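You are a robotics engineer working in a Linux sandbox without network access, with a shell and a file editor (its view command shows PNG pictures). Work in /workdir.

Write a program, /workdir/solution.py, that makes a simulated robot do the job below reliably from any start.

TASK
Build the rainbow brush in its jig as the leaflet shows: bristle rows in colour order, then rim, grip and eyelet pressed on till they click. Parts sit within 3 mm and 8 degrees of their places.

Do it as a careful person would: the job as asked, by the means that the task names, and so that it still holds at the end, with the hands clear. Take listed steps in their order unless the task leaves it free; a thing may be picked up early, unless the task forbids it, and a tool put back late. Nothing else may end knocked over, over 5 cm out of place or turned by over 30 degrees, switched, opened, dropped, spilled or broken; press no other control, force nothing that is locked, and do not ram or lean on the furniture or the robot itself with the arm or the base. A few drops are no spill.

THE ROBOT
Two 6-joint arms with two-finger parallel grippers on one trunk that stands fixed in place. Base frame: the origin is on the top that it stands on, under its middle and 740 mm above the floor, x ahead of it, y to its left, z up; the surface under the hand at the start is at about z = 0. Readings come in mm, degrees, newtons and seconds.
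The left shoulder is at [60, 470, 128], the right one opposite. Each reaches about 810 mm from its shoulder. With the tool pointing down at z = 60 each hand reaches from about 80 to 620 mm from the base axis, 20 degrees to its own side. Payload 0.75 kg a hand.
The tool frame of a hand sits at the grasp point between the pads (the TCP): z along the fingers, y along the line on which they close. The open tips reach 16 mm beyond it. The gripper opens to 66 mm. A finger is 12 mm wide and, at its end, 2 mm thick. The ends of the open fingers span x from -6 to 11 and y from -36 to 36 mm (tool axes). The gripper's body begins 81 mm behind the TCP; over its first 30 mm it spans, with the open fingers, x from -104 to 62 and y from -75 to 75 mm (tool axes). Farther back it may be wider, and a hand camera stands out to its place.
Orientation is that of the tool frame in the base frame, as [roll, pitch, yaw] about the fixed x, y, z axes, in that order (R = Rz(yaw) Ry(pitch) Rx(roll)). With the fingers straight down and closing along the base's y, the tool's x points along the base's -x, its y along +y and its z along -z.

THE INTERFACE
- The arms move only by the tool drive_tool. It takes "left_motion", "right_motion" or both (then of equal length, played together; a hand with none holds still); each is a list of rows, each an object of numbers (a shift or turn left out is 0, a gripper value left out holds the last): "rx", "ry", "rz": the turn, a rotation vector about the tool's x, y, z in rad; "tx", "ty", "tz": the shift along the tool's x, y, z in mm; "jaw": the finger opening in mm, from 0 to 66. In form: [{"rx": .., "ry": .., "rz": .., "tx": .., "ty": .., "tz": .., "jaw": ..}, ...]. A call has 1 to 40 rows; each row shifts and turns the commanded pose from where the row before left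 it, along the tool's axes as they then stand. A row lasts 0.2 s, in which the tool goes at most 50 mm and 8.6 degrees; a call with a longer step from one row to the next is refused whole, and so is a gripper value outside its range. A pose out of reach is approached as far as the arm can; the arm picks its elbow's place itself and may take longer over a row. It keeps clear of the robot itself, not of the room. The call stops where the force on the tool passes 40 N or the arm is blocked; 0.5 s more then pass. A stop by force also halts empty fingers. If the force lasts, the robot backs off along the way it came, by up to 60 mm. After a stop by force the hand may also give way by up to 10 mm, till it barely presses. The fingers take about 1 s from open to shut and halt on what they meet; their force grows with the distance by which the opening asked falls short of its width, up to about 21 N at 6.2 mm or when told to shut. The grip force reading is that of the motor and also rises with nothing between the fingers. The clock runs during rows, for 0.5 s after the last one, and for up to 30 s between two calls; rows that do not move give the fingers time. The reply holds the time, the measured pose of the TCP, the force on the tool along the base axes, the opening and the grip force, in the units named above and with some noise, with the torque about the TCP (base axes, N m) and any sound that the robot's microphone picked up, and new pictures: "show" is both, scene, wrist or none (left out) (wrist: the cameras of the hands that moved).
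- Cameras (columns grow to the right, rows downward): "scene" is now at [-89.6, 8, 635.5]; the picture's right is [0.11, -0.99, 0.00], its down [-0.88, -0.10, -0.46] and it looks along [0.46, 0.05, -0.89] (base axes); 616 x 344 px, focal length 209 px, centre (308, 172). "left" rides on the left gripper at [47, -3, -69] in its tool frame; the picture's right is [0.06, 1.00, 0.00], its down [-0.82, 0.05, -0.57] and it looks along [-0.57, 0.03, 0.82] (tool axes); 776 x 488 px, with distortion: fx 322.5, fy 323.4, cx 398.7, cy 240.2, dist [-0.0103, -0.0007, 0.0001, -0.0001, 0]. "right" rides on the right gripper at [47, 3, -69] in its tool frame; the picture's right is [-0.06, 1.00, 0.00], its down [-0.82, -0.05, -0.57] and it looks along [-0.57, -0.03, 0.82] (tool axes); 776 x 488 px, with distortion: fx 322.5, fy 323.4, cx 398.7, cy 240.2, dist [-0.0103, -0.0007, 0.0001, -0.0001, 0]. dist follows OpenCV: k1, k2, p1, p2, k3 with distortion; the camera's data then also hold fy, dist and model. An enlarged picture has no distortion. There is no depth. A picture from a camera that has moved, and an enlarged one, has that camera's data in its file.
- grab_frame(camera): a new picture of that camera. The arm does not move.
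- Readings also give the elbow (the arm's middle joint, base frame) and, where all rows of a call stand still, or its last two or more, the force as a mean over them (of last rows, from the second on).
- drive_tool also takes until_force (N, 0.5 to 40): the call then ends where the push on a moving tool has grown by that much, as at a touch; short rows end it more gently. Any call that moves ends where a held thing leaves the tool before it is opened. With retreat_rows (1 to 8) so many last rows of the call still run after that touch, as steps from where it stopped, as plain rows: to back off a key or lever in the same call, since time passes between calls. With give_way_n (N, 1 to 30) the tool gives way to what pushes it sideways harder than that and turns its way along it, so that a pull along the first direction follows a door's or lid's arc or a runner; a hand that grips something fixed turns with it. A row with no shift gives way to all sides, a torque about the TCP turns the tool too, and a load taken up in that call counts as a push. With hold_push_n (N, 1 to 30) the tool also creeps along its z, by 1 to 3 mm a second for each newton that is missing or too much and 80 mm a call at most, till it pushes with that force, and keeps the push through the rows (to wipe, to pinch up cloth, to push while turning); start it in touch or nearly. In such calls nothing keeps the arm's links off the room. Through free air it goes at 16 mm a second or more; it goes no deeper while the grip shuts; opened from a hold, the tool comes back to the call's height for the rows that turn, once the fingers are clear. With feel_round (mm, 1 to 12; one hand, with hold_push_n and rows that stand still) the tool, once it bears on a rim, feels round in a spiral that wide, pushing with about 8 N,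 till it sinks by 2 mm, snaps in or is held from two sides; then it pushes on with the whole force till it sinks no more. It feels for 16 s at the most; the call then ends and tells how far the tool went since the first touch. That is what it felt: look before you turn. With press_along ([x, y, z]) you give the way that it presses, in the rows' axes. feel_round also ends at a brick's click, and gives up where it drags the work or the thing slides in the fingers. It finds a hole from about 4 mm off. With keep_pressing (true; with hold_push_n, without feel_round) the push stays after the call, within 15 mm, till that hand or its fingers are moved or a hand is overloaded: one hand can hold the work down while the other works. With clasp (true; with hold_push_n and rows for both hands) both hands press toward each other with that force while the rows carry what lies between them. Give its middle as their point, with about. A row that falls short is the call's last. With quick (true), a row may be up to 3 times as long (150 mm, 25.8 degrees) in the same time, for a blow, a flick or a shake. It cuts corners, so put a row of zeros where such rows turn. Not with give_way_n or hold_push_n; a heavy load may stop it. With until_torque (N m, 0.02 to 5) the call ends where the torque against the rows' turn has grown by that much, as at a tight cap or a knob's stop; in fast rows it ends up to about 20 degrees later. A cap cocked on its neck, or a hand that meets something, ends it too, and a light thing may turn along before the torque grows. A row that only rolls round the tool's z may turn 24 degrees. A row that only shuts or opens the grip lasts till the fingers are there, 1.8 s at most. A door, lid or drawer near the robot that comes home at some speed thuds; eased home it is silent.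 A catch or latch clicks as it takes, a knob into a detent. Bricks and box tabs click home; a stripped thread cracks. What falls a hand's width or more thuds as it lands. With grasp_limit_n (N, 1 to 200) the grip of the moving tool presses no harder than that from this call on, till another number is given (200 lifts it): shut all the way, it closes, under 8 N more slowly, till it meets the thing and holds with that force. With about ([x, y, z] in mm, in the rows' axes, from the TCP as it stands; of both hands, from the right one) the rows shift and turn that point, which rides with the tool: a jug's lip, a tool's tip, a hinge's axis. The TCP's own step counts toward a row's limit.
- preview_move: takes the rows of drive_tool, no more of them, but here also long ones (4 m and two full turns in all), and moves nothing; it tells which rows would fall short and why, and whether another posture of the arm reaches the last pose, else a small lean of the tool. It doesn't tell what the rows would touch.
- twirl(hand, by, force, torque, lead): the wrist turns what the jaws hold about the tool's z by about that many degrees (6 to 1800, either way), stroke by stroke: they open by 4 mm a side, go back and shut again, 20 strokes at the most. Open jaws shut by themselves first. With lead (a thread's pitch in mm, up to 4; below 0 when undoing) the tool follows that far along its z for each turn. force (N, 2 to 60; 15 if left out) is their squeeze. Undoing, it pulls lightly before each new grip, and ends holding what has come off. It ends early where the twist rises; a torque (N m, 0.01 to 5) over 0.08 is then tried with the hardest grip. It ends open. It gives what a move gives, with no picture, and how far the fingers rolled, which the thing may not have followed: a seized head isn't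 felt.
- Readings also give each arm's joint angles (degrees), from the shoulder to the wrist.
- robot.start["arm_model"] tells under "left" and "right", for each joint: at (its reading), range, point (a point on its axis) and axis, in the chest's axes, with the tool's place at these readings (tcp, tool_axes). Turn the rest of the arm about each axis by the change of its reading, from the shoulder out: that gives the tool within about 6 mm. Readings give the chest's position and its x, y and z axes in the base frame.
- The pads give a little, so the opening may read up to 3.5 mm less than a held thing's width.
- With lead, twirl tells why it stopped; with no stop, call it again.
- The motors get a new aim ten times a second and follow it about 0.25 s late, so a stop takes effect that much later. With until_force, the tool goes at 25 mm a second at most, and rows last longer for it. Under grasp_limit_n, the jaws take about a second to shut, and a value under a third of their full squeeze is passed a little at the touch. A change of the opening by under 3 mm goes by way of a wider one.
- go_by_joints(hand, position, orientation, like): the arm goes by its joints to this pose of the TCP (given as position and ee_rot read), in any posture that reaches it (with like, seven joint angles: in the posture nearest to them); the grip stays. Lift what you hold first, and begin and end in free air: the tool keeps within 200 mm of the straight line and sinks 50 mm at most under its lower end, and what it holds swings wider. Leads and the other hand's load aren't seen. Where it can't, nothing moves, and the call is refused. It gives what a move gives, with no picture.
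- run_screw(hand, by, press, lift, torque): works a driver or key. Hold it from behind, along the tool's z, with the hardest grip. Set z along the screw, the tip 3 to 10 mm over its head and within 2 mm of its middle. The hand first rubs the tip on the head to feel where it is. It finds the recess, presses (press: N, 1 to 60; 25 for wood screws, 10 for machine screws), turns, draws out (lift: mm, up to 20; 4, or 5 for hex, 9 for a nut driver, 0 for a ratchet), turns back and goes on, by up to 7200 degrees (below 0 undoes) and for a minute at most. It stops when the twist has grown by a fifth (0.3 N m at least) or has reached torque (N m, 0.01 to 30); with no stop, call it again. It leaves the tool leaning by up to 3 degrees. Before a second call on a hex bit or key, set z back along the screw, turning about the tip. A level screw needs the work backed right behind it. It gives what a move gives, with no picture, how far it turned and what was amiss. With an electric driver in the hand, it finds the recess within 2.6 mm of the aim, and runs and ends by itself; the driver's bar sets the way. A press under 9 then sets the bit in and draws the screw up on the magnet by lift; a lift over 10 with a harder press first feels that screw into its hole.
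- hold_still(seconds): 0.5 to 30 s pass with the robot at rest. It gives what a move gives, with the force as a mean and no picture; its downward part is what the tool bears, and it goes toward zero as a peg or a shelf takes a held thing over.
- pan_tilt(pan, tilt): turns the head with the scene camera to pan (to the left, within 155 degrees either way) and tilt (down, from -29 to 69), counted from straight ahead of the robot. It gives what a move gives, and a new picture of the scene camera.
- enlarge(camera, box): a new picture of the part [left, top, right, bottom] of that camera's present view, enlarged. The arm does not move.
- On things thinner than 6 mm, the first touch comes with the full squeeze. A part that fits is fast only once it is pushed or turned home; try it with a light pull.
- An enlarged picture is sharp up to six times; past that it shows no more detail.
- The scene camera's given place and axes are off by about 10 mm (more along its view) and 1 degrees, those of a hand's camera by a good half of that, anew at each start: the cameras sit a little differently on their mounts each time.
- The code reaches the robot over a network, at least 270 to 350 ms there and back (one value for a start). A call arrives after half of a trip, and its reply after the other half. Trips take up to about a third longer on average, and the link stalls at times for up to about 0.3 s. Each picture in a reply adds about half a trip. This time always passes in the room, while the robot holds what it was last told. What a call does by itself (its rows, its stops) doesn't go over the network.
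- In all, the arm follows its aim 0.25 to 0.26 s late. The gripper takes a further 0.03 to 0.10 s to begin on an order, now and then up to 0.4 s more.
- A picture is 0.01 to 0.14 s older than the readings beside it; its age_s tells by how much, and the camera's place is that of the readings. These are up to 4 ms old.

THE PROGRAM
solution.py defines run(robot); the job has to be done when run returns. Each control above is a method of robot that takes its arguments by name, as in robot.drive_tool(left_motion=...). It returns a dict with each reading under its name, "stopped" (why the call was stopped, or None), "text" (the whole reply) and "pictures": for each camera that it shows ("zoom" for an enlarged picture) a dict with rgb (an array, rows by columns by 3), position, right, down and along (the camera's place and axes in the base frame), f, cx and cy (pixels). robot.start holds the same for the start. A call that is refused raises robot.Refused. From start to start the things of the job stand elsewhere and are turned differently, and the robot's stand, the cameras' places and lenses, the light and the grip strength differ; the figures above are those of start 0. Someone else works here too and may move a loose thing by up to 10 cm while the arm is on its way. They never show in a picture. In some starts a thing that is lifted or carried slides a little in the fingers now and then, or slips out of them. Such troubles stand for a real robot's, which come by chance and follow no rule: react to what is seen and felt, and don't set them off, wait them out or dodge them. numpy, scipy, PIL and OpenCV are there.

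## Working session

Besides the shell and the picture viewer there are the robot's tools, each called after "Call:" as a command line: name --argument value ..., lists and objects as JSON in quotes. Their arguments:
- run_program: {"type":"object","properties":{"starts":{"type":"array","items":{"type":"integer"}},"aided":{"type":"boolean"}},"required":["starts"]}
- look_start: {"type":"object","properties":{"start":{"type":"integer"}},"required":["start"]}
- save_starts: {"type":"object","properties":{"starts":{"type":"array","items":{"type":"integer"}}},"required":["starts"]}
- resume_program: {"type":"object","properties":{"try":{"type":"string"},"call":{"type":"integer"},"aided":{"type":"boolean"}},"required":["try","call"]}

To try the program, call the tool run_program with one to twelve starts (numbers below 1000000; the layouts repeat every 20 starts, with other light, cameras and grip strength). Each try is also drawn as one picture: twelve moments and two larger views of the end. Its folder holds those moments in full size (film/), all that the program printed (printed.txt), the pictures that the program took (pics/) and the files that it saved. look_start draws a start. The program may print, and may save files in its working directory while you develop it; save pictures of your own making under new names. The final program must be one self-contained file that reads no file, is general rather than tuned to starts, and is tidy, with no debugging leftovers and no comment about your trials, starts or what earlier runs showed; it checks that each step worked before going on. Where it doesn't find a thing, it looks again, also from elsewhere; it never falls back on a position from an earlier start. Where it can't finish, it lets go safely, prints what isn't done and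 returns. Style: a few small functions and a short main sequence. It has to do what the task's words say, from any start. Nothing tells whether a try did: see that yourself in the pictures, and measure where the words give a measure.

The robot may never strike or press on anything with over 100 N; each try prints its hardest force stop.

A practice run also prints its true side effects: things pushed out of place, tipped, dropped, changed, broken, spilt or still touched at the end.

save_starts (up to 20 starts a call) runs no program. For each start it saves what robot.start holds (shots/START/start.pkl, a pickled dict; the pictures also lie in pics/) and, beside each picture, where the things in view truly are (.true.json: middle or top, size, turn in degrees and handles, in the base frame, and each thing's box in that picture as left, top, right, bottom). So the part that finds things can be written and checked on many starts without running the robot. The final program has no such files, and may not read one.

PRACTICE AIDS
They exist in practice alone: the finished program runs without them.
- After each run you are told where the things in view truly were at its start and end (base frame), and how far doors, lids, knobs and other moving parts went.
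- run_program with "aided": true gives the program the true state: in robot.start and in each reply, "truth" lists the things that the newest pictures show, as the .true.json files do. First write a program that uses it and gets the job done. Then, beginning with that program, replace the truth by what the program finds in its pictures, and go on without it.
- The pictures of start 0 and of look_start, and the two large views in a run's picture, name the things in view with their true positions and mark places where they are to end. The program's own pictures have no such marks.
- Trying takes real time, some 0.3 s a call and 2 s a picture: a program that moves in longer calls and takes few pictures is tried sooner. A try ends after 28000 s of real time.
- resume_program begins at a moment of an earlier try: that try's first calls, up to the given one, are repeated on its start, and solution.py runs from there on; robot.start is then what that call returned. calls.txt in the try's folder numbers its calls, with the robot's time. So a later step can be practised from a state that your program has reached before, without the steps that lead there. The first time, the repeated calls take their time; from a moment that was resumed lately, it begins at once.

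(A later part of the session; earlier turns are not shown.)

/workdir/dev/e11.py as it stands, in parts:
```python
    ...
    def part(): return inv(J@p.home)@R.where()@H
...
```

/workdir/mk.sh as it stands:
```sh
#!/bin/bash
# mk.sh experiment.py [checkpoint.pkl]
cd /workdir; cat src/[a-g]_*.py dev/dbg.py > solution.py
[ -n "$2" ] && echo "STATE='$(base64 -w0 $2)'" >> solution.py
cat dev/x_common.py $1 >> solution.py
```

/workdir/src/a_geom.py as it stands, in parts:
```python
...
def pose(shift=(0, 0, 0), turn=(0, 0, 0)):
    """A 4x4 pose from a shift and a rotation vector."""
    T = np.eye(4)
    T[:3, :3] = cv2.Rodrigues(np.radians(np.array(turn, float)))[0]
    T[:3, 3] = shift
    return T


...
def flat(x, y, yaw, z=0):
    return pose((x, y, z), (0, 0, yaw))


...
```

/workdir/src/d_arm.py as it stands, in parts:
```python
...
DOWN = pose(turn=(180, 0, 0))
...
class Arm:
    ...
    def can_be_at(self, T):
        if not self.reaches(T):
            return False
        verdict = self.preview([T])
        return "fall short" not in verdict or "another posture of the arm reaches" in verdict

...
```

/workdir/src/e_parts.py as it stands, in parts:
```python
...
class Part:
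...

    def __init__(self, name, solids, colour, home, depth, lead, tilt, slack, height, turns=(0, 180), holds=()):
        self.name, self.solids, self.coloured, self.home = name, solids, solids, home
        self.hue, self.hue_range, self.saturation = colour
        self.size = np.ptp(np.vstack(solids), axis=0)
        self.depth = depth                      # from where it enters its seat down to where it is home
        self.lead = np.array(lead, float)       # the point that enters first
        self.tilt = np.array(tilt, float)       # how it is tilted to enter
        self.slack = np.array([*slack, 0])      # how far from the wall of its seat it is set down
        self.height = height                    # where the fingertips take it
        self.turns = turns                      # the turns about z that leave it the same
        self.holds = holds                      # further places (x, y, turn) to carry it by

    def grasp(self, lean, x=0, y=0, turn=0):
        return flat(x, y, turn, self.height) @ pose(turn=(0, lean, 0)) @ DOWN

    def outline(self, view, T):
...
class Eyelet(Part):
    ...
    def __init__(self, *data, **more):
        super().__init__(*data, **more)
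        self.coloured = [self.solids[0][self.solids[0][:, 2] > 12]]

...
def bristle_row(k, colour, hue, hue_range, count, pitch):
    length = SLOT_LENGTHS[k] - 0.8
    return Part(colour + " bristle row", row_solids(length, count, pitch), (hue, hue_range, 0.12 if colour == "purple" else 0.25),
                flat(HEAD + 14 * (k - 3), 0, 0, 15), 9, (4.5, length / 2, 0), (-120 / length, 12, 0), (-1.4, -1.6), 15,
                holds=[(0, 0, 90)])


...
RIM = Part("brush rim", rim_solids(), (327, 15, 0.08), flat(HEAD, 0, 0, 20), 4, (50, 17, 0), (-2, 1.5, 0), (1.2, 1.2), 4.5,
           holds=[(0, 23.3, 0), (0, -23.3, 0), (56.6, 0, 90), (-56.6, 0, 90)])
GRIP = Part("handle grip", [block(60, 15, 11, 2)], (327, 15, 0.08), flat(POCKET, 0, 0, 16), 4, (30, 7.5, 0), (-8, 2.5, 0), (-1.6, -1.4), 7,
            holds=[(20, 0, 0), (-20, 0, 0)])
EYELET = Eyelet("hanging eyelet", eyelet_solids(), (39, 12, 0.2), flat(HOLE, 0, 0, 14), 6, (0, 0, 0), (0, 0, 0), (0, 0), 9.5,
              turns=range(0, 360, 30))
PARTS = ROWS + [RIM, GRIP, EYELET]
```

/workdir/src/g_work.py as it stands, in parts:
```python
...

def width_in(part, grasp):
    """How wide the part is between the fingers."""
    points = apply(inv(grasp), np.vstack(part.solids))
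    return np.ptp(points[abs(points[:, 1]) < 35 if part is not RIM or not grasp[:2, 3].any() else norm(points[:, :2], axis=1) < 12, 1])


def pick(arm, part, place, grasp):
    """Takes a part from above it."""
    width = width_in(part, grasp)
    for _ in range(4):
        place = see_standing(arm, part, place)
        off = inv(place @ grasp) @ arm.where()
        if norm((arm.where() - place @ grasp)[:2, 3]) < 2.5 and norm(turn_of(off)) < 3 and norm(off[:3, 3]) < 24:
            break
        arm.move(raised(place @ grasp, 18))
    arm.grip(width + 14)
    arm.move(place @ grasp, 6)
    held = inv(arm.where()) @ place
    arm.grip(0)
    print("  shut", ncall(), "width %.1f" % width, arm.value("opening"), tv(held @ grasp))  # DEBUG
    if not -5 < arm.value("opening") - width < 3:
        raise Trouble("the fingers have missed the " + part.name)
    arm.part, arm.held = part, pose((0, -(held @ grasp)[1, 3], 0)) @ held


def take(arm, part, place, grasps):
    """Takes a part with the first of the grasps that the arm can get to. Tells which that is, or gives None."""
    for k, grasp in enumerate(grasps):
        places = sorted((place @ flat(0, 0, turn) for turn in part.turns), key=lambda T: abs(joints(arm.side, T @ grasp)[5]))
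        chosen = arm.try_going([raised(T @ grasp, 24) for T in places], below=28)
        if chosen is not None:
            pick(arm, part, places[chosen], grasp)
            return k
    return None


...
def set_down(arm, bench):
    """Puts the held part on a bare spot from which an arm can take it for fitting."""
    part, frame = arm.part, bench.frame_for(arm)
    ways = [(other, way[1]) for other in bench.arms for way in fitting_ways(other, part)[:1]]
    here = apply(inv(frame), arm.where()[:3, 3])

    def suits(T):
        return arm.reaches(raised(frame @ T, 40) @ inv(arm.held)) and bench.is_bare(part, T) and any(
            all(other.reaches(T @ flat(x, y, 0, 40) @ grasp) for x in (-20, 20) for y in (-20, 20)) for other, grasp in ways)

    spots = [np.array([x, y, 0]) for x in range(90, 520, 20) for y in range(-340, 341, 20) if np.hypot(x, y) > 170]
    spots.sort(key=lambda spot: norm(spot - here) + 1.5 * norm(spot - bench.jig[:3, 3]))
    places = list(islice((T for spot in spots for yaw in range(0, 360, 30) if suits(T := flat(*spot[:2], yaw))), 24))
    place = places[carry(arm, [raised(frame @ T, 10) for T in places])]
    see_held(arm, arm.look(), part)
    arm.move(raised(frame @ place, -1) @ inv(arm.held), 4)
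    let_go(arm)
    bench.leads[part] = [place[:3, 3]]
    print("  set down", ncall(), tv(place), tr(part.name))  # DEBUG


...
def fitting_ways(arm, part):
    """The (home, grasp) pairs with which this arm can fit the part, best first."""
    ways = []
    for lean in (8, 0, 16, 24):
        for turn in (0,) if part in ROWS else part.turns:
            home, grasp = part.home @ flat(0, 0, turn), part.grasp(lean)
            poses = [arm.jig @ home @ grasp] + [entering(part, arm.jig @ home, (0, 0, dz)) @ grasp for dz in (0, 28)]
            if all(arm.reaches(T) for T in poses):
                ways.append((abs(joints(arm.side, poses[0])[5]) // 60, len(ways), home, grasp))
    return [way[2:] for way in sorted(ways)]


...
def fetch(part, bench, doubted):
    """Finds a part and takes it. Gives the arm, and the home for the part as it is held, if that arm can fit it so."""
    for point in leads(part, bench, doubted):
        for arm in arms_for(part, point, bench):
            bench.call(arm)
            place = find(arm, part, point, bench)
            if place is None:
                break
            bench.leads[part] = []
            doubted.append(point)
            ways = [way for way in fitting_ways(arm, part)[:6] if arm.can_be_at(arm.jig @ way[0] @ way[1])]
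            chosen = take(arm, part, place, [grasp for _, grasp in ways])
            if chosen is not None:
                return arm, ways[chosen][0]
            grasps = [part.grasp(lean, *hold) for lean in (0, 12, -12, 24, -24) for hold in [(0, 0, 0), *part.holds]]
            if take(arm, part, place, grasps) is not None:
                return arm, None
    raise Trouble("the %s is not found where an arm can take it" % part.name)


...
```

```bash
cd /workdir && cat src/d_arm.py src/f_bench.py
```

```text
# ------------------------------------------------------------------ the arms

SHOULDERS = {"left": np.array([60, 470, 128.]), "right": np.array([60, -470, 128.])}
JOINT_AXES = np.eye(3)[[2, 1, 1, 2, 1, 2]]
LINKS = ((0, 0, 0), (0, 0, 0), (60, 0, 300), (0, 0, 300), (0, 0, 0), (0, 0, 0))
LIMITS = np.array([(-165, -95, 41, -70, 15, -168), (165, 67, 170, 70, 120, 168)])
FRICTION = np.array([0.29, 0.7, 0.55, 0.12, 0.1, 0.22])     # degrees by which a turning joint trails its aim
STIFFNESS = np.array([43, 265, 227, 10.4, 37, 10.4])        # N m per radian
TIPS = pose((0, 0, 16))                 # the fingertips in the tool frame
HAND = 216                              # from the wrist to the fingertips
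DOWN = pose(turn=(180, 0, 0))
HAND_BODY = np.array([(x, y, z) for x in np.linspace(-104, 62, 7) for y in np.linspace(-75, 75, 7) for z in (-97, -130, -160)]
                     + [(x, y, -250) for x in (-40, 40) for y in (-40, 40)])
HAND_POINTS = np.vstack([HAND_BODY, *finger_solids(40, 60)])


class Trouble(Exception):
    """A step has not worked."""


def forward(side, q):
    """The pose of the fingertips at the joint angles q."""
    T = pose(SHOULDERS[side])
    for link, axis, angle in zip(LINKS, JOINT_AXES, q):
        T = T @ pose(link, axis * angle)
    return T @ pose((0, 0, HAND))


def joints(side, T):
    """The joint angles for a pose of the fingertips; the arm is stretched towards one out of reach."""
    x, y, z = T[:3, 3] - HAND * T[:3, 2] - SHOULDERS[side]
    upper, crank = np.hypot(60, 300), np.arctan2(60, 300)
    bend = np.arccos(np.clip((x * x + y * y + z * z - upper ** 2 - 300 ** 2) / (600 * upper), -1, 1))
    lift = np.arctan2(np.hypot(x, y), z) - np.arctan2(300 * np.sin(bend), upper + 300 * np.cos(bend)) - crank
    waist, lift, elbow = np.degrees([np.arctan2(y, x), lift, bend + crank])
    M = inv(flat(0, 0, waist) @ pose(turn=(0, lift + elbow, 0))) @ T
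    wrist = np.degrees([np.arctan2(M[1, 2], M[0, 2]), np.arccos(M[2, 2]), np.arctan2(M[2, 1], -M[2, 0])])
    return np.r_[waist, lift, elbow, wrist]


def sag(q):
    """How far gravity bends the joints from their aims."""
    upper, fore, hand = np.sin(np.radians([q[1] + 11.3, q[1] + q[2], q[1] + q[2] + q[4]]))
    return np.array([0, 1.1 * upper + 0.56 * fore + 0.18 * hand, 0.56 * fore + 0.13 * hand, 0, 0.2 * hand, 0])


def strain(side, q, force):
    """How far the aims must lie beyond the joints for the fingertips to push with this force."""
    levers = np.array([forward(side, q + step)[:3, 3] - forward(side, q)[:3, 3] for step in np.eye(6)]) / np.radians(1000)
    return np.degrees(levers @ force / STIFFNESS)


def sweep(side, A, B):
    """Poses from A to B along which the joints turn evenly and the height changes evenly, with a soft start and stop."""
    a, b = joints(side, A), joints(side, B)

    def at(share):
        T = forward(side, a + (b - a) * share)
        return raised(T, A[2, 3] + (B[2, 3] - A[2, 3]) * share - T[2, 3])

    steps = [inv(at(k / 6)) @ at((k + 1) / 6) for k in range(6)]
    n = int(6 * max(max(norm(S[:3, 3]) / 28, norm(turn_of(S)) / 6.5) for S in steps)) + 4
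    speed = np.minimum(3, np.minimum(np.arange(n) + 1, n - np.arange(n)))
    return [at(share) for share in np.cumsum(speed) / speed.sum()]


def row_between(A, B):
    """The row of drive_tool that leads from one pose of the fingertips to another, and the pose that it leads to."""
    step = TIPS @ inv(A) @ B @ inv(TIPS)
    shift, turn = step[:3, 3].round(1), np.radians(turn_of(step)).round(4)
    row = dict(zip(("tx", "ty", "tz", "rx", "ry", "rz"), np.r_[shift, turn].tolist()))
    return row, A @ inv(TIPS) @ pose(shift, np.degrees(turn)) @ TIPS


class Arm:
    """One arm. Its poses are those of the fingertips, corrected by what its camera has measured."""

    def __init__(self, robot, side):
        self.robot, self.side, self.reply = robot, side, robot.start
        self.read_mount = inv(self.reading()) @ View(robot.start["pictures"][side]).camera
        self.mount = self.read_mount    # the camera, seen from the fingertips
        self.offsets = np.zeros(6)      # true joint angles less their readings
        self.balance = 1                # white balance of the camera
        self.measured = False           # whether these three have been found
        self.aim = None                 # the pose last commanded
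        self.jig = None                 # the jig, as this arm has seen it
        self.leaflet = None             # seen from the jig
        self.part = self.held = None    # what the fingers hold, and its pose seen from their tips
        self.heard = ""

    def value(self, name):
        return self.reply[self.side + "_" + name]

    def reading(self):
        turn = Rotation.from_euler("xyz", self.value("ee_rot"), degrees=True).as_rotvec(degrees=True)
        return pose(self.value("position"), turn) @ TIPS

    def corrected(self, reading):
        return forward(self.side, joints(self.side, reading) + self.offsets)

    def where(self):
        return self.corrected(self.reading())

    def aim_for(self, T, lead=0):
        q = joints(self.side, T) - self.offsets
        return forward(self.side, q - sag(q) + lead)

    def room(self, T):
        """How far the hand stays from the leaflet, and its body from the table."""
        u, v, z = abs(apply(inv(level(self.jig) @ self.leaflet) @ T, HAND_POINTS)).T
        return min(np.max([u - 210, 0.94 * (v - 96 * (1 - z / 265)), z - 265], 0).min(), apply(T, HAND_BODY)[:, 2].min())

    def reaches(self, T):
        q = joints(self.side, T) - self.offsets
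        return np.all(q > LIMITS[0]) and np.all(q < LIMITS[1]) and self.room(T) > 15

    def preview(self, poses):
        rows, aim = [], self.aim
        for T in poses[::-(len(poses) // 40 + 1)][::-1]:
            row, aim = row_between(aim, self.aim_for(T))
            rows.append(row)
        return self.robot.preview_move(**{self.side + "_motion": rows})["text"]

    def can_be_at(self, T):
        if not self.reaches(T):
            return False
        verdict = self.preview([T])
        return "fall short" not in verdict or "another posture of the arm reaches" in verdict

    def drawn_in(self, T, radius):
        """The pose, brought to this distance from the shoulder."""
        out = (T[:3, 3] - SHOULDERS[self.side]) * (1, 1, 0)
        return pose(out * (radius / norm(out) - 1)) @ T

    def route(self, goal, height, below=0):
        """A free path to a pose: up to the given height, across, and down, with room to go on below. None if there is none."""
        if not (self.reaches(goal) and self.can_be_at(raised(goal, -below))):
            return None
        start = self.where()
        A, B = (raised(T, max(0, height - T[2, 3])) for T in (start, goal))
        for radius in (None, 400, 320, 240):
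            stops = [A, B] if radius is None else [A, self.drawn_in(A, radius), self.drawn_in(B, radius), B]
            path = between(start, A, 15) + sum((sweep(self.side, *leg) for leg in zip(stops, stops[1:])), [])
            path += between(B, goal, 12)
            if min(map(self.room, path)) > min(14, self.room(start) - 2):
                if "fall short" not in self.preview(path + [raised(goal, -below)]):
                    return path
        return None

    def try_going(self, goals, height=65, below=0, **options):
        """Goes to the first of the poses to which there is a free path. Tells which that is, or gives None."""
        for k, goal in enumerate(goals):
            path = self.route(goal, height, below)
            if path:
                self.follow(path, **options)
                return k
        return None

    def go(self, goals, *ways, **options):
        k = self.try_going(goals, *ways, **options)
        if k is None:
            raise Trouble("there is no free path for the %s arm" % self.side)
        return k

    def swing(self, T):
        """Goes by the joints, through free air. After this the commanded pose is known exactly."""
        aim = self.aim_for(T)
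        tool = aim @ inv(TIPS)
        self.reply = self.robot.go_by_joints(
            hand=self.side, position=tool[:3, 3].tolist(), like=self.value("joint angles"),
            orientation=Rotation.from_matrix(tool[:3, :3]).as_euler("xyz", degrees=True).tolist())
        self.aim = self.reading() if self.reply["stopped"] else aim

    def send(self, rows, **options):
        """One call of drive_tool. Tells why it was stopped, if it was."""
        self.reply = self.robot.drive_tool(**{self.side + "_motion": rows}, **options)
        self.heard += self.reply.get("heard") or ""
        if self.reply["stopped"]:
            self.aim = self.reading()
        return self.reply["stopped"]

    def drive(self, aims, jaw=None):
        """Commands one row for each of these poses."""
        rows = []
        for goal in aims:
            for aim in between(self.aim, goal, 45, 8.3):
                row, self.aim = row_between(self.aim, aim)
                rows.append(row)
        if jaw is not None:
            rows[0]["jaw"] = float(jaw)
        for k in range(0, len(rows), 40):
            if self.send(rows[k:k + 40]):
                raise Trouble("the %s arm was %s" % (self.side, self.reply["stopped"]))

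    def follow(self, poses, forces=None, **options):
        """Goes through the poses, with each joint's aim ahead of it by its friction and by the force to push with."""
        aims, last = [], joints(self.side, self.where())
        for k, T in enumerate(poses):
            q = joints(self.side, T)
            lead = FRICTION * np.clip((q - last) / 0.05, -1, 1)
            aims.append(self.aim_for(T, lead if forces is None else lead + strain(self.side, q, forces[k])))
            last = q
        self.drive(aims + aims[-1:] * 2, **options)
        if norm((self.where() - poses[-1])[:3, 3]) > 15:
            raise Trouble("the %s arm does not get where it is sent" % self.side)

    def move(self, T, step=10, **options):
        self.follow(between(self.where(), T, step, 4), **options)

    def rise(self, dz, **options):
        self.move(raised(self.where(), dz), **options)

    def grip(self, opening):
        self.drive([self.aim], np.clip(opening, 0, 66))

    def park(self):
        out = np.sign(SHOULDERS[self.side][1])
        parked = flat(233, 570 * out, 180 + 30 * out, 300) @ DOWN
        if self.aim is None:
            self.swing(parked)
        elif norm((self.where() - parked)[:3, 3]) > 40 and self.try_going([parked], 75) is None:
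            self.go([parked], 160)

    def look(self, box=(104, 0, 676, 360)):
        """An enlarged picture of the hand camera, with the fingers marked as hiding things."""
        view = View(self.robot.enlarge(camera=self.side, box=list(box))["pictures"]["zoom"], self.balance)
        view.reading = view.camera @ inv(self.read_mount)
        view.camera = self.corrected(view.reading) @ self.mount
        view.hide(inv(self.mount), finger_solids(self.value("opening"), 60))
        return view

    def facing(self, point, yaw, distance, lean=0):
        """The pose from which the camera looks at a point."""
        T = flat(0, 0, yaw) @ DOWN @ pose(turn=(0, lean, 0))
        return pose(point - apply(T @ self.mount, (0, -0.15 * distance, distance))) @ T

    def views_of(self, point, distance):
        """Pictures of a place on the table, each from another side."""
        ahead = joints(self.side, pose(point) @ DOWN)[0] + 180
        for rolls in ((0, 40, -40), (80, 120, 155), (-80, -120, -155)):
            poses = [self.facing(point, ahead + roll, distance + more, lean)
                     for more, lean in ((0, 0), (0, -20), (30, 15)) for roll in rolls]
            if self.try_going(poses, jaw=66) is not None:
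                yield self.look((35, 0, 741, 444))

# ------------------------------------------------------------------ measuring an arm against the jig

def solve_arm(arm, sights, mount, mount_spread):
    """Finds the joint offsets, the camera's mount and the jig's place that agree best with all sights of the jig."""
    def model(x):
        return mount @ pose(x[6:9], x[9:12]), arm.jig @ flat(*x[12:])

    def misses(x):
        camera, jig = model(x)
        out = [x / np.r_[1, 1, 1, 3, 3, 3, [mount_spread] * 3, 0.5, 0.5, 0.5, 20, 20, 3]]
        for q, T in sights:
            E, centre = inv(jig) @ forward(arm.side, q + x[:6]) @ camera @ T, apply(inv(T), (0, 0, 150))
            out += [(apply(E, centre) - centre) / 0.6, turn_of(E) / 0.25]
        return np.concatenate(out)

    x = least_squares(misses, np.zeros(15), loss="soft_l1").x
    arm.offsets, (arm.mount, arm.jig) = x[:6], model(x)
    arm.residual = abs(misses(x)[15:]).max()  # DEBUG


def jig_viewpoints(arm, used):
    """Poses from which the arm sees the jig, those most unlike the used ones first."""
    poses = [arm.facing(apply(arm.jig, (x, 0, 22)), yaw, distance, lean) for x in (-70, -10, 54)
             for yaw in range(90, 271, 20) for distance in (160, 190) for lean in (-25, 0, 12)]
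    poses = [T for T in poses if T[2, 3] > 70 and arm.reaches(T) and arm.room(T) > 45]
    if not poses:
        return []
    angles = np.array([joints(arm.side, T) for T in poses + used]) * (2, 1, 1, 2, 2, 0.4)
    new, old = angles[:len(poses)], angles[len(poses):]
    rank = -norm(new[:, None] - old, axis=2).min(1) if used else norm(new - new.mean(0), axis=1)
    return [poses[k] for k in np.argsort(rank)]


def hide_fitted(view, jig, fitted):
    for part in fitted:
        view.hide(inv(view.camera) @ jig @ part.home, part.solids, 8)


def calibrate(arm, fitted):
    views, sights, used, gains = [], [], [], []
    while len(sights) < 5:
        if len(views) == 12:
            raise Trouble("the %s camera does not find the jig" % arm.side)
        poses = jig_viewpoints(arm, used)
        used.append(poses[arm.go(poses, 100, jaw=66)])
        views.append(arm.look())
        T, share = fit_jig(views[-1], inv(views[-1].camera) @ arm.jig, 60 if len(sights) > 2 else 150, (20, 20, 20, 5, 5, 5))
        if share > 0.65:
            sights.append((joints(arm.side, views[-1].reading), T))
            gains.append(white_balance(views[-1], T))
            solve_arm(arm, sights, arm.read_mount, 5)
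    views[0].grey, views[0].hidden[:] = np.max([view.grey for view in views], 0), 0
    fingers, share = fit_fingers(views[0], inv(arm.read_mount), arm.value("opening"))
    solve_arm(arm, sights, inv(fingers) if share > 0.6 else arm.mount, 0.2)
    arm.balance, arm.measured = np.median(gains, 0), True
    print("cal", arm.side, len(views), "res %.1f" % arm.residual, arm.offsets)  # DEBUG


# ------------------------------------------------------------------ the table

class Bench:
    """The two arms, and what the head's camera has told about the table."""

    def __init__(self, robot):
        self.robot, self.arms = robot, [Arm(robot, side) for side in SHOULDERS]
        self.eye, self.balance = None, 1        # the head's camera: its corrected pose and its white balance
        self.jig = self.leaflet = self.clutter = None
        self.leads = {}                         # for each loose part, the points where it may be
        self.fitted = []

    def park(self, but=None):
        for arm in self.arms:
            if arm is not but:
                arm.park()

    def call(self, arm):
        """Gets an arm ready for work and the other one out of its way."""
        self.park(but=arm)
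        if not arm.measured:
            calibrate(arm, self.fitted)
        arm.swing(arm.where())

    def frame_for(self, arm):
        """Leads from the head's idea of the table to that of an arm."""
        return level(arm.jig) @ inv(self.jig)

    def overview(self):
        """A sharp picture of all that the head sees, put together from nine enlarged ones."""
        tiles = [self.robot.enlarge(camera="scene", box=[u, v, u + 206, v + 115])["pictures"]["zoom"]
                 for v in (0, 114, 228) for u in (0, 205, 410)]
        first = tiles[0]
        rgb = np.zeros(np.multiply(first["rgb"].shape, (3, 3, 1)), np.uint8)
        for tile in tiles:
            k = first["f"] / tile["f"]
            place = np.array([[k, 0, first["cx"] - k * tile["cx"]], [0, k, first["cy"] - k * tile["cy"]]])
            cv2.warpAffine(np.array(tile["rgb"], np.uint8), place, rgb.shape[1::-1], rgb, borderMode=cv2.BORDER_TRANSPARENT)
        return dict(first, rgb=rgb)

    def set_up(self):
        """Finds the jig, the leaflet and the parts."""
        self.park()
        for pan, tilt in ((0, 64), (20, 60), (-20, 60), (0, 52)):
            frame = View(self.robot.pan_tilt(pan=pan, tilt=tilt)["pictures"]["scene"])
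            picture = self.overview()
            view = View(picture)
            rough = inv(view.camera) @ find_pale(frame, jig_plan, range(-180, 0, 5))
            T, share = best(fit_jig(view, rough @ flat(0, 0, turn), 24, (20, 20, 20, 1, 1, 3)) for turn in (0, 180))
            if share > 0.6:
                break
        else:
            raise Trouble("the brush is not seen in its jig")
        self.jig = flat(*on_plane(view, inv(view.camera), view.project(T[:3, 3]), 0)[:2], yaw_of(view.camera @ T))
        self.balance = white_balance(view, T)
        self.eye = frame.camera = self.jig @ inv(T)
        self.leaflet = find_pale(frame, leaflet_plan, range(-130, -50, 2))
        for arm in self.arms:
            arm.jig, arm.leaflet = self.jig, inv(self.jig) @ self.leaflet
        self.survey(picture)

    def prepare(self, view, frame):
        """Readies a picture for the search for loose parts."""
        view.mark_glare()
        view.hide(inv(view.camera) @ frame @ self.jig, [JIG_BLOCK, BRUSH_BLOCK], 2)
        view.hide(inv(view.camera) @ frame @ self.leaflet, [LEAFLET_BLOCK], 8)
        return view

    def survey(self, picture=None):
        """Finds out anew where the loose parts may be, and where the table is bare."""
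        self.park()
        frame = View(self.robot.grab_frame(camera="scene")["pictures"]["scene"])
        view = View(picture or self.overview(), self.balance)
        frame.camera = view.camera = self.eye
        self.clutter = clutter(frame)
        self.prepare(view, np.eye(4))
        for part in sorted(set(PARTS) - set(self.fitted), key=lambda part: -part.size.max()):
            fits = sightings(view, part)
            self.leads[part] = [T[:3, 3] for T, _ in fits]
            if fits and fits[0][1] > 0.3 and part is not ROWS[2]:
                view.hide(inv(view.camera) @ fits[0][0], part.solids, 2)
        print("survey", ncall(), {p.name[:5]: (self.leads[p][0][:2].round().tolist(), len(self.leads[p])) if self.leads[p] else None for p in PARTS if p not in self.fitted})  # DEBUG

    def is_bare(self, part, T):
        """Whether a part can stand here, with room for the fingers."""
        x, y = (np.linspace(-size / 2 - 20, size / 2 + 20, int(size / 3) + 14) for size in part.size[:2])
        points = apply(T, np.array(np.meshgrid(x, y, 0)).reshape(3, -1).T) * (1, 1, 0) + (0, 0, 1)
        return not pixel(self.clutter, (points @ inv(MAP).T)[:, :2]).any()


def sightings(view, part):
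    """Poses at which the part may stand, each with its score; the likeliest first."""
    fits = []
    for misfit, point in patches(view, part)[:10]:
        T, share = fit_standing(view, part, point, 14)
        fits.append((T if share > 0.3 else pose(point), share - 0.2 * misfit))
    return sorted(fits, key=lambda fit: -fit[1])
```

```bash
cd /workdir && cat src/c_vision.py dev/dbg.py dev/x_common.py dev/e23.py
```

```text
# ------------------------------------------------------------------ fitting shapes to pictures

MAP = np.array([[4, 0, -100], [0, 4, -700], [0, 0, 1]])     # from the cells of a map to the table


class View:
    """An enlarged picture. Poses of things in it are given in the frame of its camera."""

    def __init__(self, picture, balance=1.0):
        rgb = cv2.GaussianBlur(picture["rgb"].astype(np.float32), (0, 0), 0.7)
        self.rgb = rgb * (1 + np.float32(balance - 1) * np.clip((250 - rgb.max(2, keepdims=True)) / 60, 0, 1))
        self.grey = np.sqrt(self.rgb.mean(2) + 5)
        self.f, self.centre = picture["f"], np.array([picture["cx"], picture["cy"]]) - 0.5
        axes = Rotation.from_matrix(np.array([picture[k] for k in ("right", "down", "along")]).T)
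        self.camera = pose(picture["position"], axes.as_rotvec(degrees=True))
        self.hidden = np.zeros(self.grey.shape, np.uint8)
        self.glare = np.zeros_like(self.grey)

    def project(self, X):
        return X[..., :2] / np.maximum(X[..., 2:], 5) * self.f + self.centre

    def ray(self, uv):
        return np.append((uv - self.centre) / self.f, 1)

    def normals(self, T, points, directions):
        X = apply(T, points)
        uv = self.project(X)
        t = self.project(X + 0.01 * directions @ T[:3, :3].T) - uv
        return uv, t[:, ::-1] * (-1, 1) / (norm(t, axis=1, keepdims=True) + 1e-12)

    def sees(self, uv):
        inside = np.all((uv > 4) & (uv < np.array(self.grey.shape[::-1]) - 5), axis=1)
        return inside & (pixel(self.hidden, uv) == 0)

    def hulls(self, T, solids):
        for solid in solids:
            uv = np.clip(self.project(apply(T, solid)), -9e3, 9e3).astype(np.float32)
            order = cv2.convexHull(uv, returnPoints=False).ravel()
            yield solid[order], uv[order]

    def mask(self, T, solids):
        mask = np.zeros(self.grey.shape, np.uint8)
        for _, uv in self.hulls(T, solids):
            cv2.fillConvexPoly(mask, np.rint(uv * 16).astype(np.int32), 1, cv2.LINE_8, 4)
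        return mask

    def hide(self, T, solids, margin=4):
        self.hidden |= grown(self.mask(T, solids), margin)

    def disc(self, diameter):
        """A disc as large as one of this diameter on the table."""
        size = int(diameter * self.f / self.camera[2, 3] / 2) * 2 + 1
        return cv2.getStructuringElement(cv2.MORPH_ELLIPSE if size < 20 else cv2.MORPH_RECT, (size, size))

    def mark_glare(self):
        """Small pale spots on the table: the lamps shining in the top of a part, whatever its colour."""
        value = self.rgb.max(2)
        ground = cv2.morphologyEx(value, cv2.MORPH_OPEN, self.disc(22))
        self.glare = np.clip((value - 1.1 * ground - 10) / 20, 0, 1) * np.clip((self.rgb.min(2) - 140) / 30, 0, 1)

    def around(self, point, radius):
        """The piece of the picture around a point."""
        X, piece = apply(inv(self.camera), point), copy.copy(self)
        low, high = (np.maximum(self.project(X) + side * radius * self.f / X[2], 0).astype(int) for side in (-1, 1))
        piece.centre = self.centre - low
        piece.rgb, piece.grey, piece.hidden, piece.glare = (
            image[low[1]:high[1], low[0]:high[0]] for image in (self.rgb, self.grey, self.hidden, self.glare))
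        return piece

    def silhouette(self, T, solids, step=4):
        """Points of the solids that lie on their common outline, with the outline's directions."""
        points, directions = [], []
        for corners, uv in self.hulls(T, solids):
            along = np.r_[0, np.cumsum(norm(np.roll(uv, -1, 0) - uv, axis=1))]
            s = np.arange(step / 2, min(along[-1], 5e3), step)
            k = np.searchsorted(along, s, "right") - 1
            side = np.roll(corners, -1, 0)[k] - corners[k]
            points.append(corners[k] + side * ((s - along[k]) / np.diff(along)[k])[:, None])
            directions.append(-side)
        points, directions, mask = np.vstack(points), np.vstack(directions), self.mask(T, solids)
        uv, n = self.normals(T, points, directions)
        outer = (pixel(mask, uv + 1.6 * n) == 0) & (pixel(mask, uv + 3.5 * n) == 0)
        return points[outer], directions[outer]


def pixel(image, uv):
    u, v = np.rint(uv).astype(int).T
    return image[np.clip(v, 0, image.shape[0] - 1), np.clip(u, 0, image.shape[1] - 1)]


def grown(mask, margin):
    return cv2.dilate(mask, cv2.getStructuringElement(cv2.MORPH_ELLIPSE, (2 * margin + 1,) * 2))


def profiles(image, uv, n, reach):
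    """The image along each normal, from inside to outside."""
    steps = np.arange(-reach, reach + 1)[None, :, None]
    lines = [((uv + k * n[:, ::-1] * (-1, 1))[:, None] + steps * n[:, None]).astype(np.float32) for k in (-1.2, 0, 1.2)]
    return np.mean([cv2.remap(image, line, None, cv2.INTER_LINEAR, borderMode=cv2.BORDER_REPLICATE) for line in lines], 0)


def strongest(steps):
    """For each profile of steps, the place and height of its best peak, near ones preferred."""
    a, b, c = steps[:, :-2], steps[:, 1:-1], steps[:, 2:]
    s = np.arange(b.shape[1]) - b.shape[1] // 2
    score = np.where((b >= a) & (b >= c), np.sqrt(np.maximum(b, 0)), 0) * np.exp(-0.8 * (s / s[-1]) ** 2)
    k = np.arange(len(b)), score.argmax(1)
    offset = s[k[1]] + np.clip((a[k] - c[k]) / np.minimum(2 * (a[k] - 2 * b[k] + c[k]), -1e-6), -0.5, 0.5)
    return offset, np.where(score[k] > 0, b[k], 0)


def grey_steps(view, signs):
    def measure(uv, n, reach):
        p = profiles(view.grey, uv, n, reach + 2)
        steps = p[:, 2:] - p[:, :-2]
        offset, height = strongest(np.where(signs[:, None] == 0, abs(steps), steps * signs[:, None]))
        return offset, np.clip((height - 0.08) / 0.25, 0, 1)
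    return measure


def colour_steps(view, likeness):
    image = np.dstack([view.rgb, likeness])

    def measure(uv, n, reach):
        p = profiles(image, uv, n, reach + 4)
        gate = (0.1 + p[:, :-6, 3]) * (1 - 0.7 * p[:, 6:, 3])
        steps = norm(p[:, 4:-2, :3] - p[:, 2:-4, :3], axis=2)
        offset, height = strongest(steps * cv2.blur(gate, (5, 1)))
        return offset, np.clip((height - 1.5) / 5, 0, 1)
    return measure


def refine(view, T, edges, measure, spread, reaches, expected=None):
    """Moves the pose T till its edges lie on those of the picture.

    spread tells how far each of its six coordinates may be from the expected pose.
    Gives the pose, and the share of the visible edges that the picture confirms."""
    expected, stiffness, share = T if expected is None else expected, 1 / np.square(spread), 0
    for reach in reaches:
        points, directions = edges(T)
        if len(points) < 12:
            return T, 0
        uv, n = view.normals(T, points, directions)
        offset, weight = measure(uv, n, reach)
        goal, seen, scale = uv + offset[:, None] * n, view.sees(uv), max(1, reach / 3)
        for _ in range(4):
            X = apply(T, points)
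            miss = ((goal - view.project(X)) * n).sum(1)
            pull = (view.f / X[:, 2:] * np.c_[n, -(n * X[:, :2]).sum(1) / X[:, 2]]) @ T[:3, :3]
            J = np.c_[pull, np.radians(np.cross(points, pull))]
            w = 0.2 * weight * seen / (scale + miss ** 2 / scale) ** 2
            back = inv(T) @ expected
            x = np.linalg.solve(J.T @ (J * w[:, None]) + np.diag(stiffness),
                                J.T @ (w * miss) + stiffness * np.r_[back[:3, 3], turn_of(back)])
            T = T @ pose(x[:3], x[3:])
        share = (weight * seen * (abs(miss) < 1.2)).sum() / max(seen.sum(), 40)
    return T, share


def best(fits):
    return max(fits, key=lambda fit: fit[1])


def on_plane(view, T, uv, height):
    """Where the ray through a pixel meets the plane z = height of the pose T, in the frame of T."""
    eye, ray = inv(T)[:3, 3], view.ray(uv) @ T[:3, :3]
    return eye + ray * (height - eye[2]) / ray[2]


def shifted(view, T, anchor, shift):
    """The pose, slid in its own xy plane so that the anchor point moves by some pixels."""
    return T @ pose(on_plane(view, T, view.project(apply(T, anchor)) + shift, anchor[2]) - anchor)


def search_edges(view, guesses, edges, signs, reach):
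    """The guess, shifted by up to reach pixels, whose edges meet the most brightness steps."""
    small = cv2.resize(cv2.GaussianBlur(view.grey, (0, 0), 2), None, fx=1 / 3, fy=1 / 3, interpolation=cv2.INTER_AREA)
    gu, gv = (np.pad(cv2.Sobel(small, -1, k, 1 - k) / 8, reach) for k in (1, 0))
    shifts, found = np.arange(-reach // 3, reach // 3 + 1), []
    for T in guesses:
        points, directions = edges(T)
        uv, n = view.normals(T, points, directions)
        seen = view.sees(uv)
        if seen.sum() < 12:
            continue
        u, v = (np.rint((uv[seen] - 1) / 3).astype(int) + reach).T
        at = v[:, None, None] + shifts[:, None], u[:, None, None] + shifts
        sign = np.broadcast_to(signs, seen.shape)[seen, None, None]
        step = gu[at] * n[seen, 0, None, None] + gv[at] * n[seen, 1, None, None]
        _, score, _, peak = cv2.minMaxLoc(np.clip(np.where(sign == 0, abs(step), step * sign), -0.3, 0.3).sum(0))
        found.append((score, shifted(view, T, points[seen].mean(0), 3 * shifts[list(peak)])))
    return max(found, key=lambda f: f[0])[1] if found else guesses[0]


def search_region(view, likeness, guesses, solids, reach):
    """The guesses, each shifted by up to reach pixels to match a patch of colour; the best first."""
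    def half(image):
        return np.pad(cv2.resize(image.astype(np.float32), None, fx=0.5, fy=0.5, interpolation=cv2.INTER_AREA), reach + 4)

    votes, r, found = half((3 * likeness - 1) * (1 - view.hidden)), reach // 2, []
    for T in guesses:
        mask = half(view.mask(T, solids))
        around = grown(mask, 2)
        x, y, w, h = cv2.boundingRect((around > 0).astype(np.uint8))
        if w:
            template = (1.4 * mask - 0.4 * around)[y:y + h, x:x + w]
            scores = cv2.matchTemplate(votes[y - r:y + h + r, x - r:x + w + r], template, cv2.TM_CCORR)
            _, score, _, peak = cv2.minMaxLoc(scores)
            found.append((score, shifted(view, T, np.vstack(solids).mean(0), 2 * (np.array(peak) - r))))
    return [T for _, T in sorted(found, key=lambda f: -f[0])]


def fit_jig(view, T, reach, spread):
    points, directions, signs = JIG_EDGES
    if reach:
        guesses = [pose((0, 0, dz)) @ T @ flat(0, 0, yaw) for yaw in (-6, -3, 0, 3, 6) for dz in (-12, -6, 0, 6, 12)]
        T = search_edges(view, guesses, lambda _: (points, directions), signs, reach)
    return refine(view, T, lambda _: (points, directions), grey_steps(view, signs), spread, (12, 9, 6, 4, 3, 3))


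def white_balance(view, T):
    """The gains that make the jig at the pose T look grey."""
    rgb = view.rgb[(view.mask(T, [JIG_BLOCK]) > view.hidden) & (view.rgb.max(2) < 245) & (view.rgb.min(2) > 70)]
    grey = np.median(rgb / rgb.mean(1, keepdims=True), 0) if len(rgb) > 200 else np.ones(3)
    return 1 / grey


def fit_fingers(view, T, opening):
    def edges(T):
        points, directions = view.silhouette(T, finger_solids(opening, 50), 3)
        return points[points[:, 2] > -30], directions[points[:, 2] > -30]

    guesses = [search_edges(view, [pose((0, 0, dz)) @ T], edges, 1, 120) for dz in range(-20, 21, 4)]
    return best(refine(view, guess, edges, grey_steps(view, np.ones(1)), (9, 9, 9, 0.5, 0.5, 0.5), (12, 9, 6, 4, 3, 3))
                for guess in guesses)


def likeness(view, part):
    """How much each pixel has the colour of the part, from 0 to 1."""
    hue, saturation, _ = cv2.split(cv2.cvtColor(view.rgb / 255, cv2.COLOR_RGB2HSV))
    off = abs((hue - part.hue + 180) % 360 - 180)
    like = np.clip(2 - off / part.hue_range, 0, 1) * np.clip((saturation - part.saturation) / 0.12, 0, 1)
    return np.maximum(like, view.glare) if part.size[2] < 20 else like


def fit_part(view, part, guesses, reach, spread):
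    """The best pose of a part near one of the guesses, and the share of its outline that the picture confirms."""
    def edges(T):
        return part.outline(view, T)

    def try_from(starts):
        for T in starts:
            if best(fits)[1] < 0.85:
                T, share = refine(view, T, edges, colour_steps(view, like), spread, (8, 6, 4, 3, 3))
                if share:
                    uv, n = view.normals(T, *edges(T))
                    spill = (pixel(like, uv + 5 * n) * view.sees(uv + 5 * n)).sum() / view.sees(uv).sum().clip(1)
                    fits.append((T, share - spill, share))

    like, fits = likeness(view, part), [(guesses[0], -1, 0)]
    try_from(guesses if len(guesses) == 1 else [])
    try_from(search_region(view, like, guesses, part.coloured, reach)[:5])
    if best(fits)[2] > 0.3:
        try_from([best(fits)[0] @ flat(0, y, yaw) for y, yaw in ((0, -6), (0, 6), (-4.5, 0), (4.5, 0), (-9, 0), (9, 0))])
    return best(fits)[::2]


def patches(view, part):
    """Patches of the part's colour: how badly the size of each agrees with it, and where it lies on the table."""
    mask = ((likeness(view, part) > 0.5) & (view.hidden == 0)).astype(np.uint8)
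    if 30 < part.hue < 60:      # the tape on the table is yellow too, but has no dark spots
        value = view.rgb.max(2)
        spots = value < 0.82 * cv2.morphologyEx(value, cv2.MORPH_CLOSE, view.disc(9))
        mask &= cv2.dilate(spots.astype(np.uint8), view.disc(11))
    mask = cv2.morphologyEx(cv2.morphologyEx(mask, cv2.MORPH_CLOSE, view.disc(5)), cv2.MORPH_OPEN, view.disc(3))
    _, _, stats, centres = cv2.connectedComponentsWithStats(mask)
    found = []
    for area, centre in zip(stats[1:, 4], centres[1:]):
        point = on_plane(view, inv(view.camera), centre, 11) * (1, 1, 0)
        if area > 12 and (view.camera[:3, :3] @ view.ray(centre))[2] < -0.2 and on_table(point):
            share = area / max(1, view.mask(inv(view.camera) @ pose(point), part.coloured).sum())
            if 0.15 < share < 4:
                found.append((abs(np.log(share)), point))
    return sorted(found, key=lambda f: f[0])


def fit_standing(view, part, point, reach):
    """The pose of a part that stands within some millimetres of a point on the table, and the share confirmed."""
    view = view.around(point, part.size.max() / 2 + reach + 25)
    guesses = [inv(view.camera) @ flat(*point[:2], yaw) for yaw in range(0, part.turns[1], 10)]
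    T, share = fit_part(view, part, guesses, int(reach * view.f / guesses[0][2, 3]), (9, 9, 3, 0.5, 0.5, 9))
    return level(view.camera @ T), share


def on_table(point):
    return -150 < point[0] < 700 and abs(point[1]) < 580 and norm(point) > 55


def from_above(view, image):
    """The picture laid out on the table, in the cells of MAP."""
    lens = np.array([[view.f, 0, view.centre[0]], [0, view.f, view.centre[1]], [0, 0, 1]])
    return cv2.warpPerspective(image, inv(lens @ inv(view.camera)[:3, [0, 1, 3]] @ MAP), (300, 350))


def find_pale(view, plan, yaws):
    """Where in front of the robot a pale figure lies. plan(x, y) tells where it is pale (1) and the ground dark (-1)."""
    top = from_above(view, np.sqrt(view.rgb.min(2)))
    x, y, found = *np.meshgrid(*[np.arange(-240, 241, 4)] * 2), []
    for yaw in yaws:
        c, s = np.cos(np.radians(yaw)), np.sin(np.radians(yaw))
        figure = plan(c * x + s * y, c * y - s * x)
        kernel = (figure > 0) / (figure > 0).sum() - (figure < 0) / (figure < 0).sum()
        _, score, _, (u, v) = cv2.minMaxLoc(cv2.filter2D(top, -1, kernel)[100:250, 45:230])
        found.append((flat(*(MAP @ (u + 45, v + 100, 1))[:2], yaw), score))
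    return best(found)[0]


def clutter(view):
    """The cells of MAP in which there is anything but bare table or mat."""
    steps = cv2.morphologyEx(np.log(view.rgb + 90), cv2.MORPH_GRADIENT, np.ones((3, 3)))
    return from_above(view, steps.max(2)) > 0.125

import pickle, base64, sys, time
LOG=[]
say=print; _LOGF=[]
def print(*a,**k):
    if not _LOGF: _LOGF.append(open('detail.txt','w'))
    say(*a,**k,file=_LOGF[0],flush=True)
    t=' '.join(map(str,a))
    if any(w in t for w in('MISS','TROUBLE','set down',': the',': there')) or t.startswith('  #') and 'heard: snap' not in t: say(t[:230])
def strip(r):
    r=dict(r)
    if 'pictures' in r: r['pictures']={k:{a:b for a,b in v.items() if a!='rgb'} for k,v in r['pictures'].items()}
    return r
def heard(r): return [l for l in r['text'].split('\n') if not l.startswith(('left_','right_','time_s','chest','head','right joints','left joints'))]
class Rec:
    def __init__(s, robot): s.r=robot; s.start=robot.start; s.Refused=robot.Refused; LOG.append(('start',{},strip(robot.start)))
    def __getattr__(s,n):
        f=getattr(s.r,n)
        def g(**k):
            r=f(**k); LOG.append((n,k,strip(r)))
            if n in('drive_tool','go_by_joints','hold_still') and (r['stopped'] or 'sound' in r or 'heard' in r['text']): print('  #%d'%ncall(),r['stopped'],heard(r))
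            return r
        return g
BASE=[0]
def ncall(): return BASE[0]+len(LOG)-1
def ckpt(tag,**objs):
    class P(pickle.Pickler):
        def persistent_id(s,o):
            if isinstance(o,Rec): return 'robot'
            if isinstance(o,np.ndarray) and o.size>200000: return 'big'
            if type(o).__name__ in('Part','Eyelet'): return o.name
            if isinstance(o,type) and o.__name__ in('Arm','Bench','Job'): return 'class '+o.__name__
    P(open('ck_%s.pkl'%tag,'wb'),protocol=4).dump((ncall(),objs)); print('CKPT',tag,ncall())
def restore(robot):
    import io
    class U(pickle.Unpickler):
        def persistent_load(s,p): return robot if p=='robot' else None if p=='big' else globals()[p[6:]] if p.startswith('class ') else [q for q in PARTS if q.name==p][0]
    BASE[0],d=U(io.BytesIO(base64.b64decode(STATE))).load()
    return d
def tv(T): return np.r_[T[:3,3],turn_of(T)].round(1)
def show(a,tag=''):
    print(tag,'#%d'%ncall(),'t',a.reply['time_s'],'tips',a.where()[:3,3].round(1),'F',a.value('force'),'o',a.value('opening'),a.value('gripper_force'),a.reply['stopped'] or '',heard(a.reply))
def save(view,name,*items):
    im=np.clip(view.rgb[...,::-1],0,255).astype(np.uint8).copy()
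    for T,P in items:
        if isinstance(P,list): P=view.silhouette(T,P)[0]
        if isinstance(P,Part): P=P.outline(view,T)[0]
        if not len(P): continue
        uv=view.project(apply(T,P))
        for (u,v),s in zip(uv,view.sees(uv)):
            if s: cv2.circle(im,(int(u*16),int(v*16)),10,(0,255,255),-1,cv2.LINE_AA,4)
    cv2.imwrite('o%03d_%s.jpg'%(ncall(),name),im)
def truth(name):
    for n,k,r in LOG[::-1]:
        for t in r.get('truth') or []:
            if t['name']==name: return t
def tr(*names): return [(t['centre'],t['yaw'],t['tilt']) if t else None for t in map(truth,names)]
def tpose(t): return flat(t['centre'][0],t['centre'][1],t['yaw'])
def run(robot):
    np.set_printoptions(suppress=True,linewidth=200,precision=2)
    try: main(Rec(robot))
    finally: pickle.dump(LOG,open('log.pkl','wb'))
P={p.name.split()[0 if 'row' in p.name else 1]:p for p in PARTS}
_fp,_fj,_ff=fit_part,fit_jig,fit_fingers
def small(v): return v.f>500 and v.camera[2,3]>450
def fit_part(v,p,*a,**k):
    T,sh=_fp(v,p,*a,**k)
    if not small(v): save(v,'p',(T,p)); print(' #%d'%ncall(),p.name.split()[0],'%.2f'%sh,tv(v.camera@T))
    return T,sh
def fit_jig(v,*a,**k):
    T,sh=_fj(v,*a,**k); save(v,'j',(T,JIG_EDGES[0])); print(' #%d'%ncall(),'jig %.2f'%sh,tv(v.camera@T)); return T,sh
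def fit_fingers(v,G,o):
    T,sh=_ff(v,G,o); print(' fingers %.2f'%sh,tv(inv(G)@T)); return T,sh
def main(robot):
    if 'STATE' in globals(): b=restore(robot)['b']
    else: b=Bench(robot); b.set_up()
    build(b); say('fitted',len(b.fitted),'calls',ncall())
```

```bash
cd /workdir && python3 - <<'EOF'
import re
p='src/e_parts.py'; s=open(p).read()
s=s.replace("def __init__(self, name, solids, colour, home, depth, lead, tilt, slack, height, turns=(0, 180), holds=()):","def __init__(self, name, solids, colour, home, depth, lead, tilt, slack, height, holds, turns=(0, 180)):")
s=s.replace("""        self.turns = turns                      # the turns about z that leave it the same
        self.holds = holds                      # further places (x, y, turn) to carry it by

    def grasp(self, lean, x=0, y=0, turn=0):
        return flat(x, y, turn, self.height) @ pose(turn=(0, lean, 0)) @ DOWN
""","""        self.holds = holds                      # places (x, y, turn, width) to take it by; it is fitted by the first
        self.turns = turns                      # the turns about z that leave it the same

    def grasp(self, lean, hold):
        return flat(*hold[:3], self.height) @ pose(turn=(0, lean, 0)) @ DOWN
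""")
s=s.replace("holds=[(0, 0, 90)])","[(0, 0, 0, (count - 1) * pitch + 2), (0, 0, 90, 6.5)])")
s=s.replace("holds=[(0, 23.3, 0), (0, -23.3, 0), (56.6, 0, 90), (-56.6, 0, 90)])","[(0, 0, 0, 58), (0, 23.3, 0, 11), (0, -23.3, 0, 11), (56.6, 0, 90, 11), (-56.6, 0, 90, 11)])")
s=s.replace("holds=[(20, 0, 0), (-20, 0, 0)])","[(0, 0, 0, 15), (20, 0, 0, 15), (-20, 0, 0, 15)])")
s=s.replace("              turns=range(0, 360, 30))","                [(0, 0, 0, 18)], range(0, 360, 30))")
open(p,'w').write(s)
p='src/g_work.py'; s=open(p).read()
a=s.index("def width_in"); b=s.index("def pick(")
s=s[:a]+s[b:]
s=s.replace("""def pick(arm, part, place, grasp):
    \"\"\"Takes a part from above it.\"\"\"
    width = width_in(part, grasp)
""","""def pick(arm, part, place, grasp, width):
    \"\"\"Takes a part from above it.\"\"\"
""")
s=s.replace("""def take(arm, part, place, grasps):
    \"\"\"Takes a part with the first of the grasps that the arm can get to. Tells which that is, or gives None.\"\"\"
    for k, grasp in enumerate(grasps):
""","""def take(arm, part, place, ways):
    \"\"\"Takes a part in the first of the ways (lean, hold) that the arm can get to. Tells which that is, or gives None.\"\"\"
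    for k, (lean, hold) in enumerate(ways):
        grasp = part.grasp(lean, hold)
""")
s=s.replace("pick(arm, part, places[chosen], grasp)","pick(arm, part, places[chosen], grasp, hold[3])")
s=s.replace("ways = [(other, way[1]) for other in bench.arms for way in fitting_ways(other, part)[:1]]","ways = [(other, part.grasp(lean, part.holds[0])) for other in bench.arms for _, lean in fitting_ways(other, part)[:1]]")
s=s.replace('"""The (home, grasp) pairs with which','"""The (home, lean) pairs with which')
s=s.replace("part.home @ flat(0, 0, turn), part.grasp(lean)","part.home @ flat(0, 0, turn), part.grasp(lean, part.holds[0])")
s=s.replace("len(ways), home, grasp))","len(ways), home, lean))")
s=s.replace("""            ways = [way for way in fitting_ways(arm, part)[:6] if arm.can_be_at(arm.jig @ way[0] @ way[1])]
            chosen = take(arm, part, place, [grasp for _, grasp in ways])
""","""            ways = [(home, lean) for home, lean in fitting_ways(arm, part)[:6]
                    if arm.can_be_at(arm.jig @ home @ part.grasp(lean, part.holds[0]))]
            chosen = take(arm, part, place, [(lean, part.holds[0]) for _, lean in ways])
""")
s=s.replace("""            grasps = [part.grasp(lean, *hold) for lean in (0, 12, -12, 24, -24) for hold in [(0, 0, 0), *part.holds]]
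            if take(arm, part, place, grasps) is not None:
""","""            if take(arm, part, place, [(lean, hold) for lean in (0, 12, -12, 24, -24) for hold in part.holds]) is not None:
""")
open(p,'w').write(s)
EOF
./mk.sh dev/e23.py; python3 -c "import solution"
```

```text
(no output)
```

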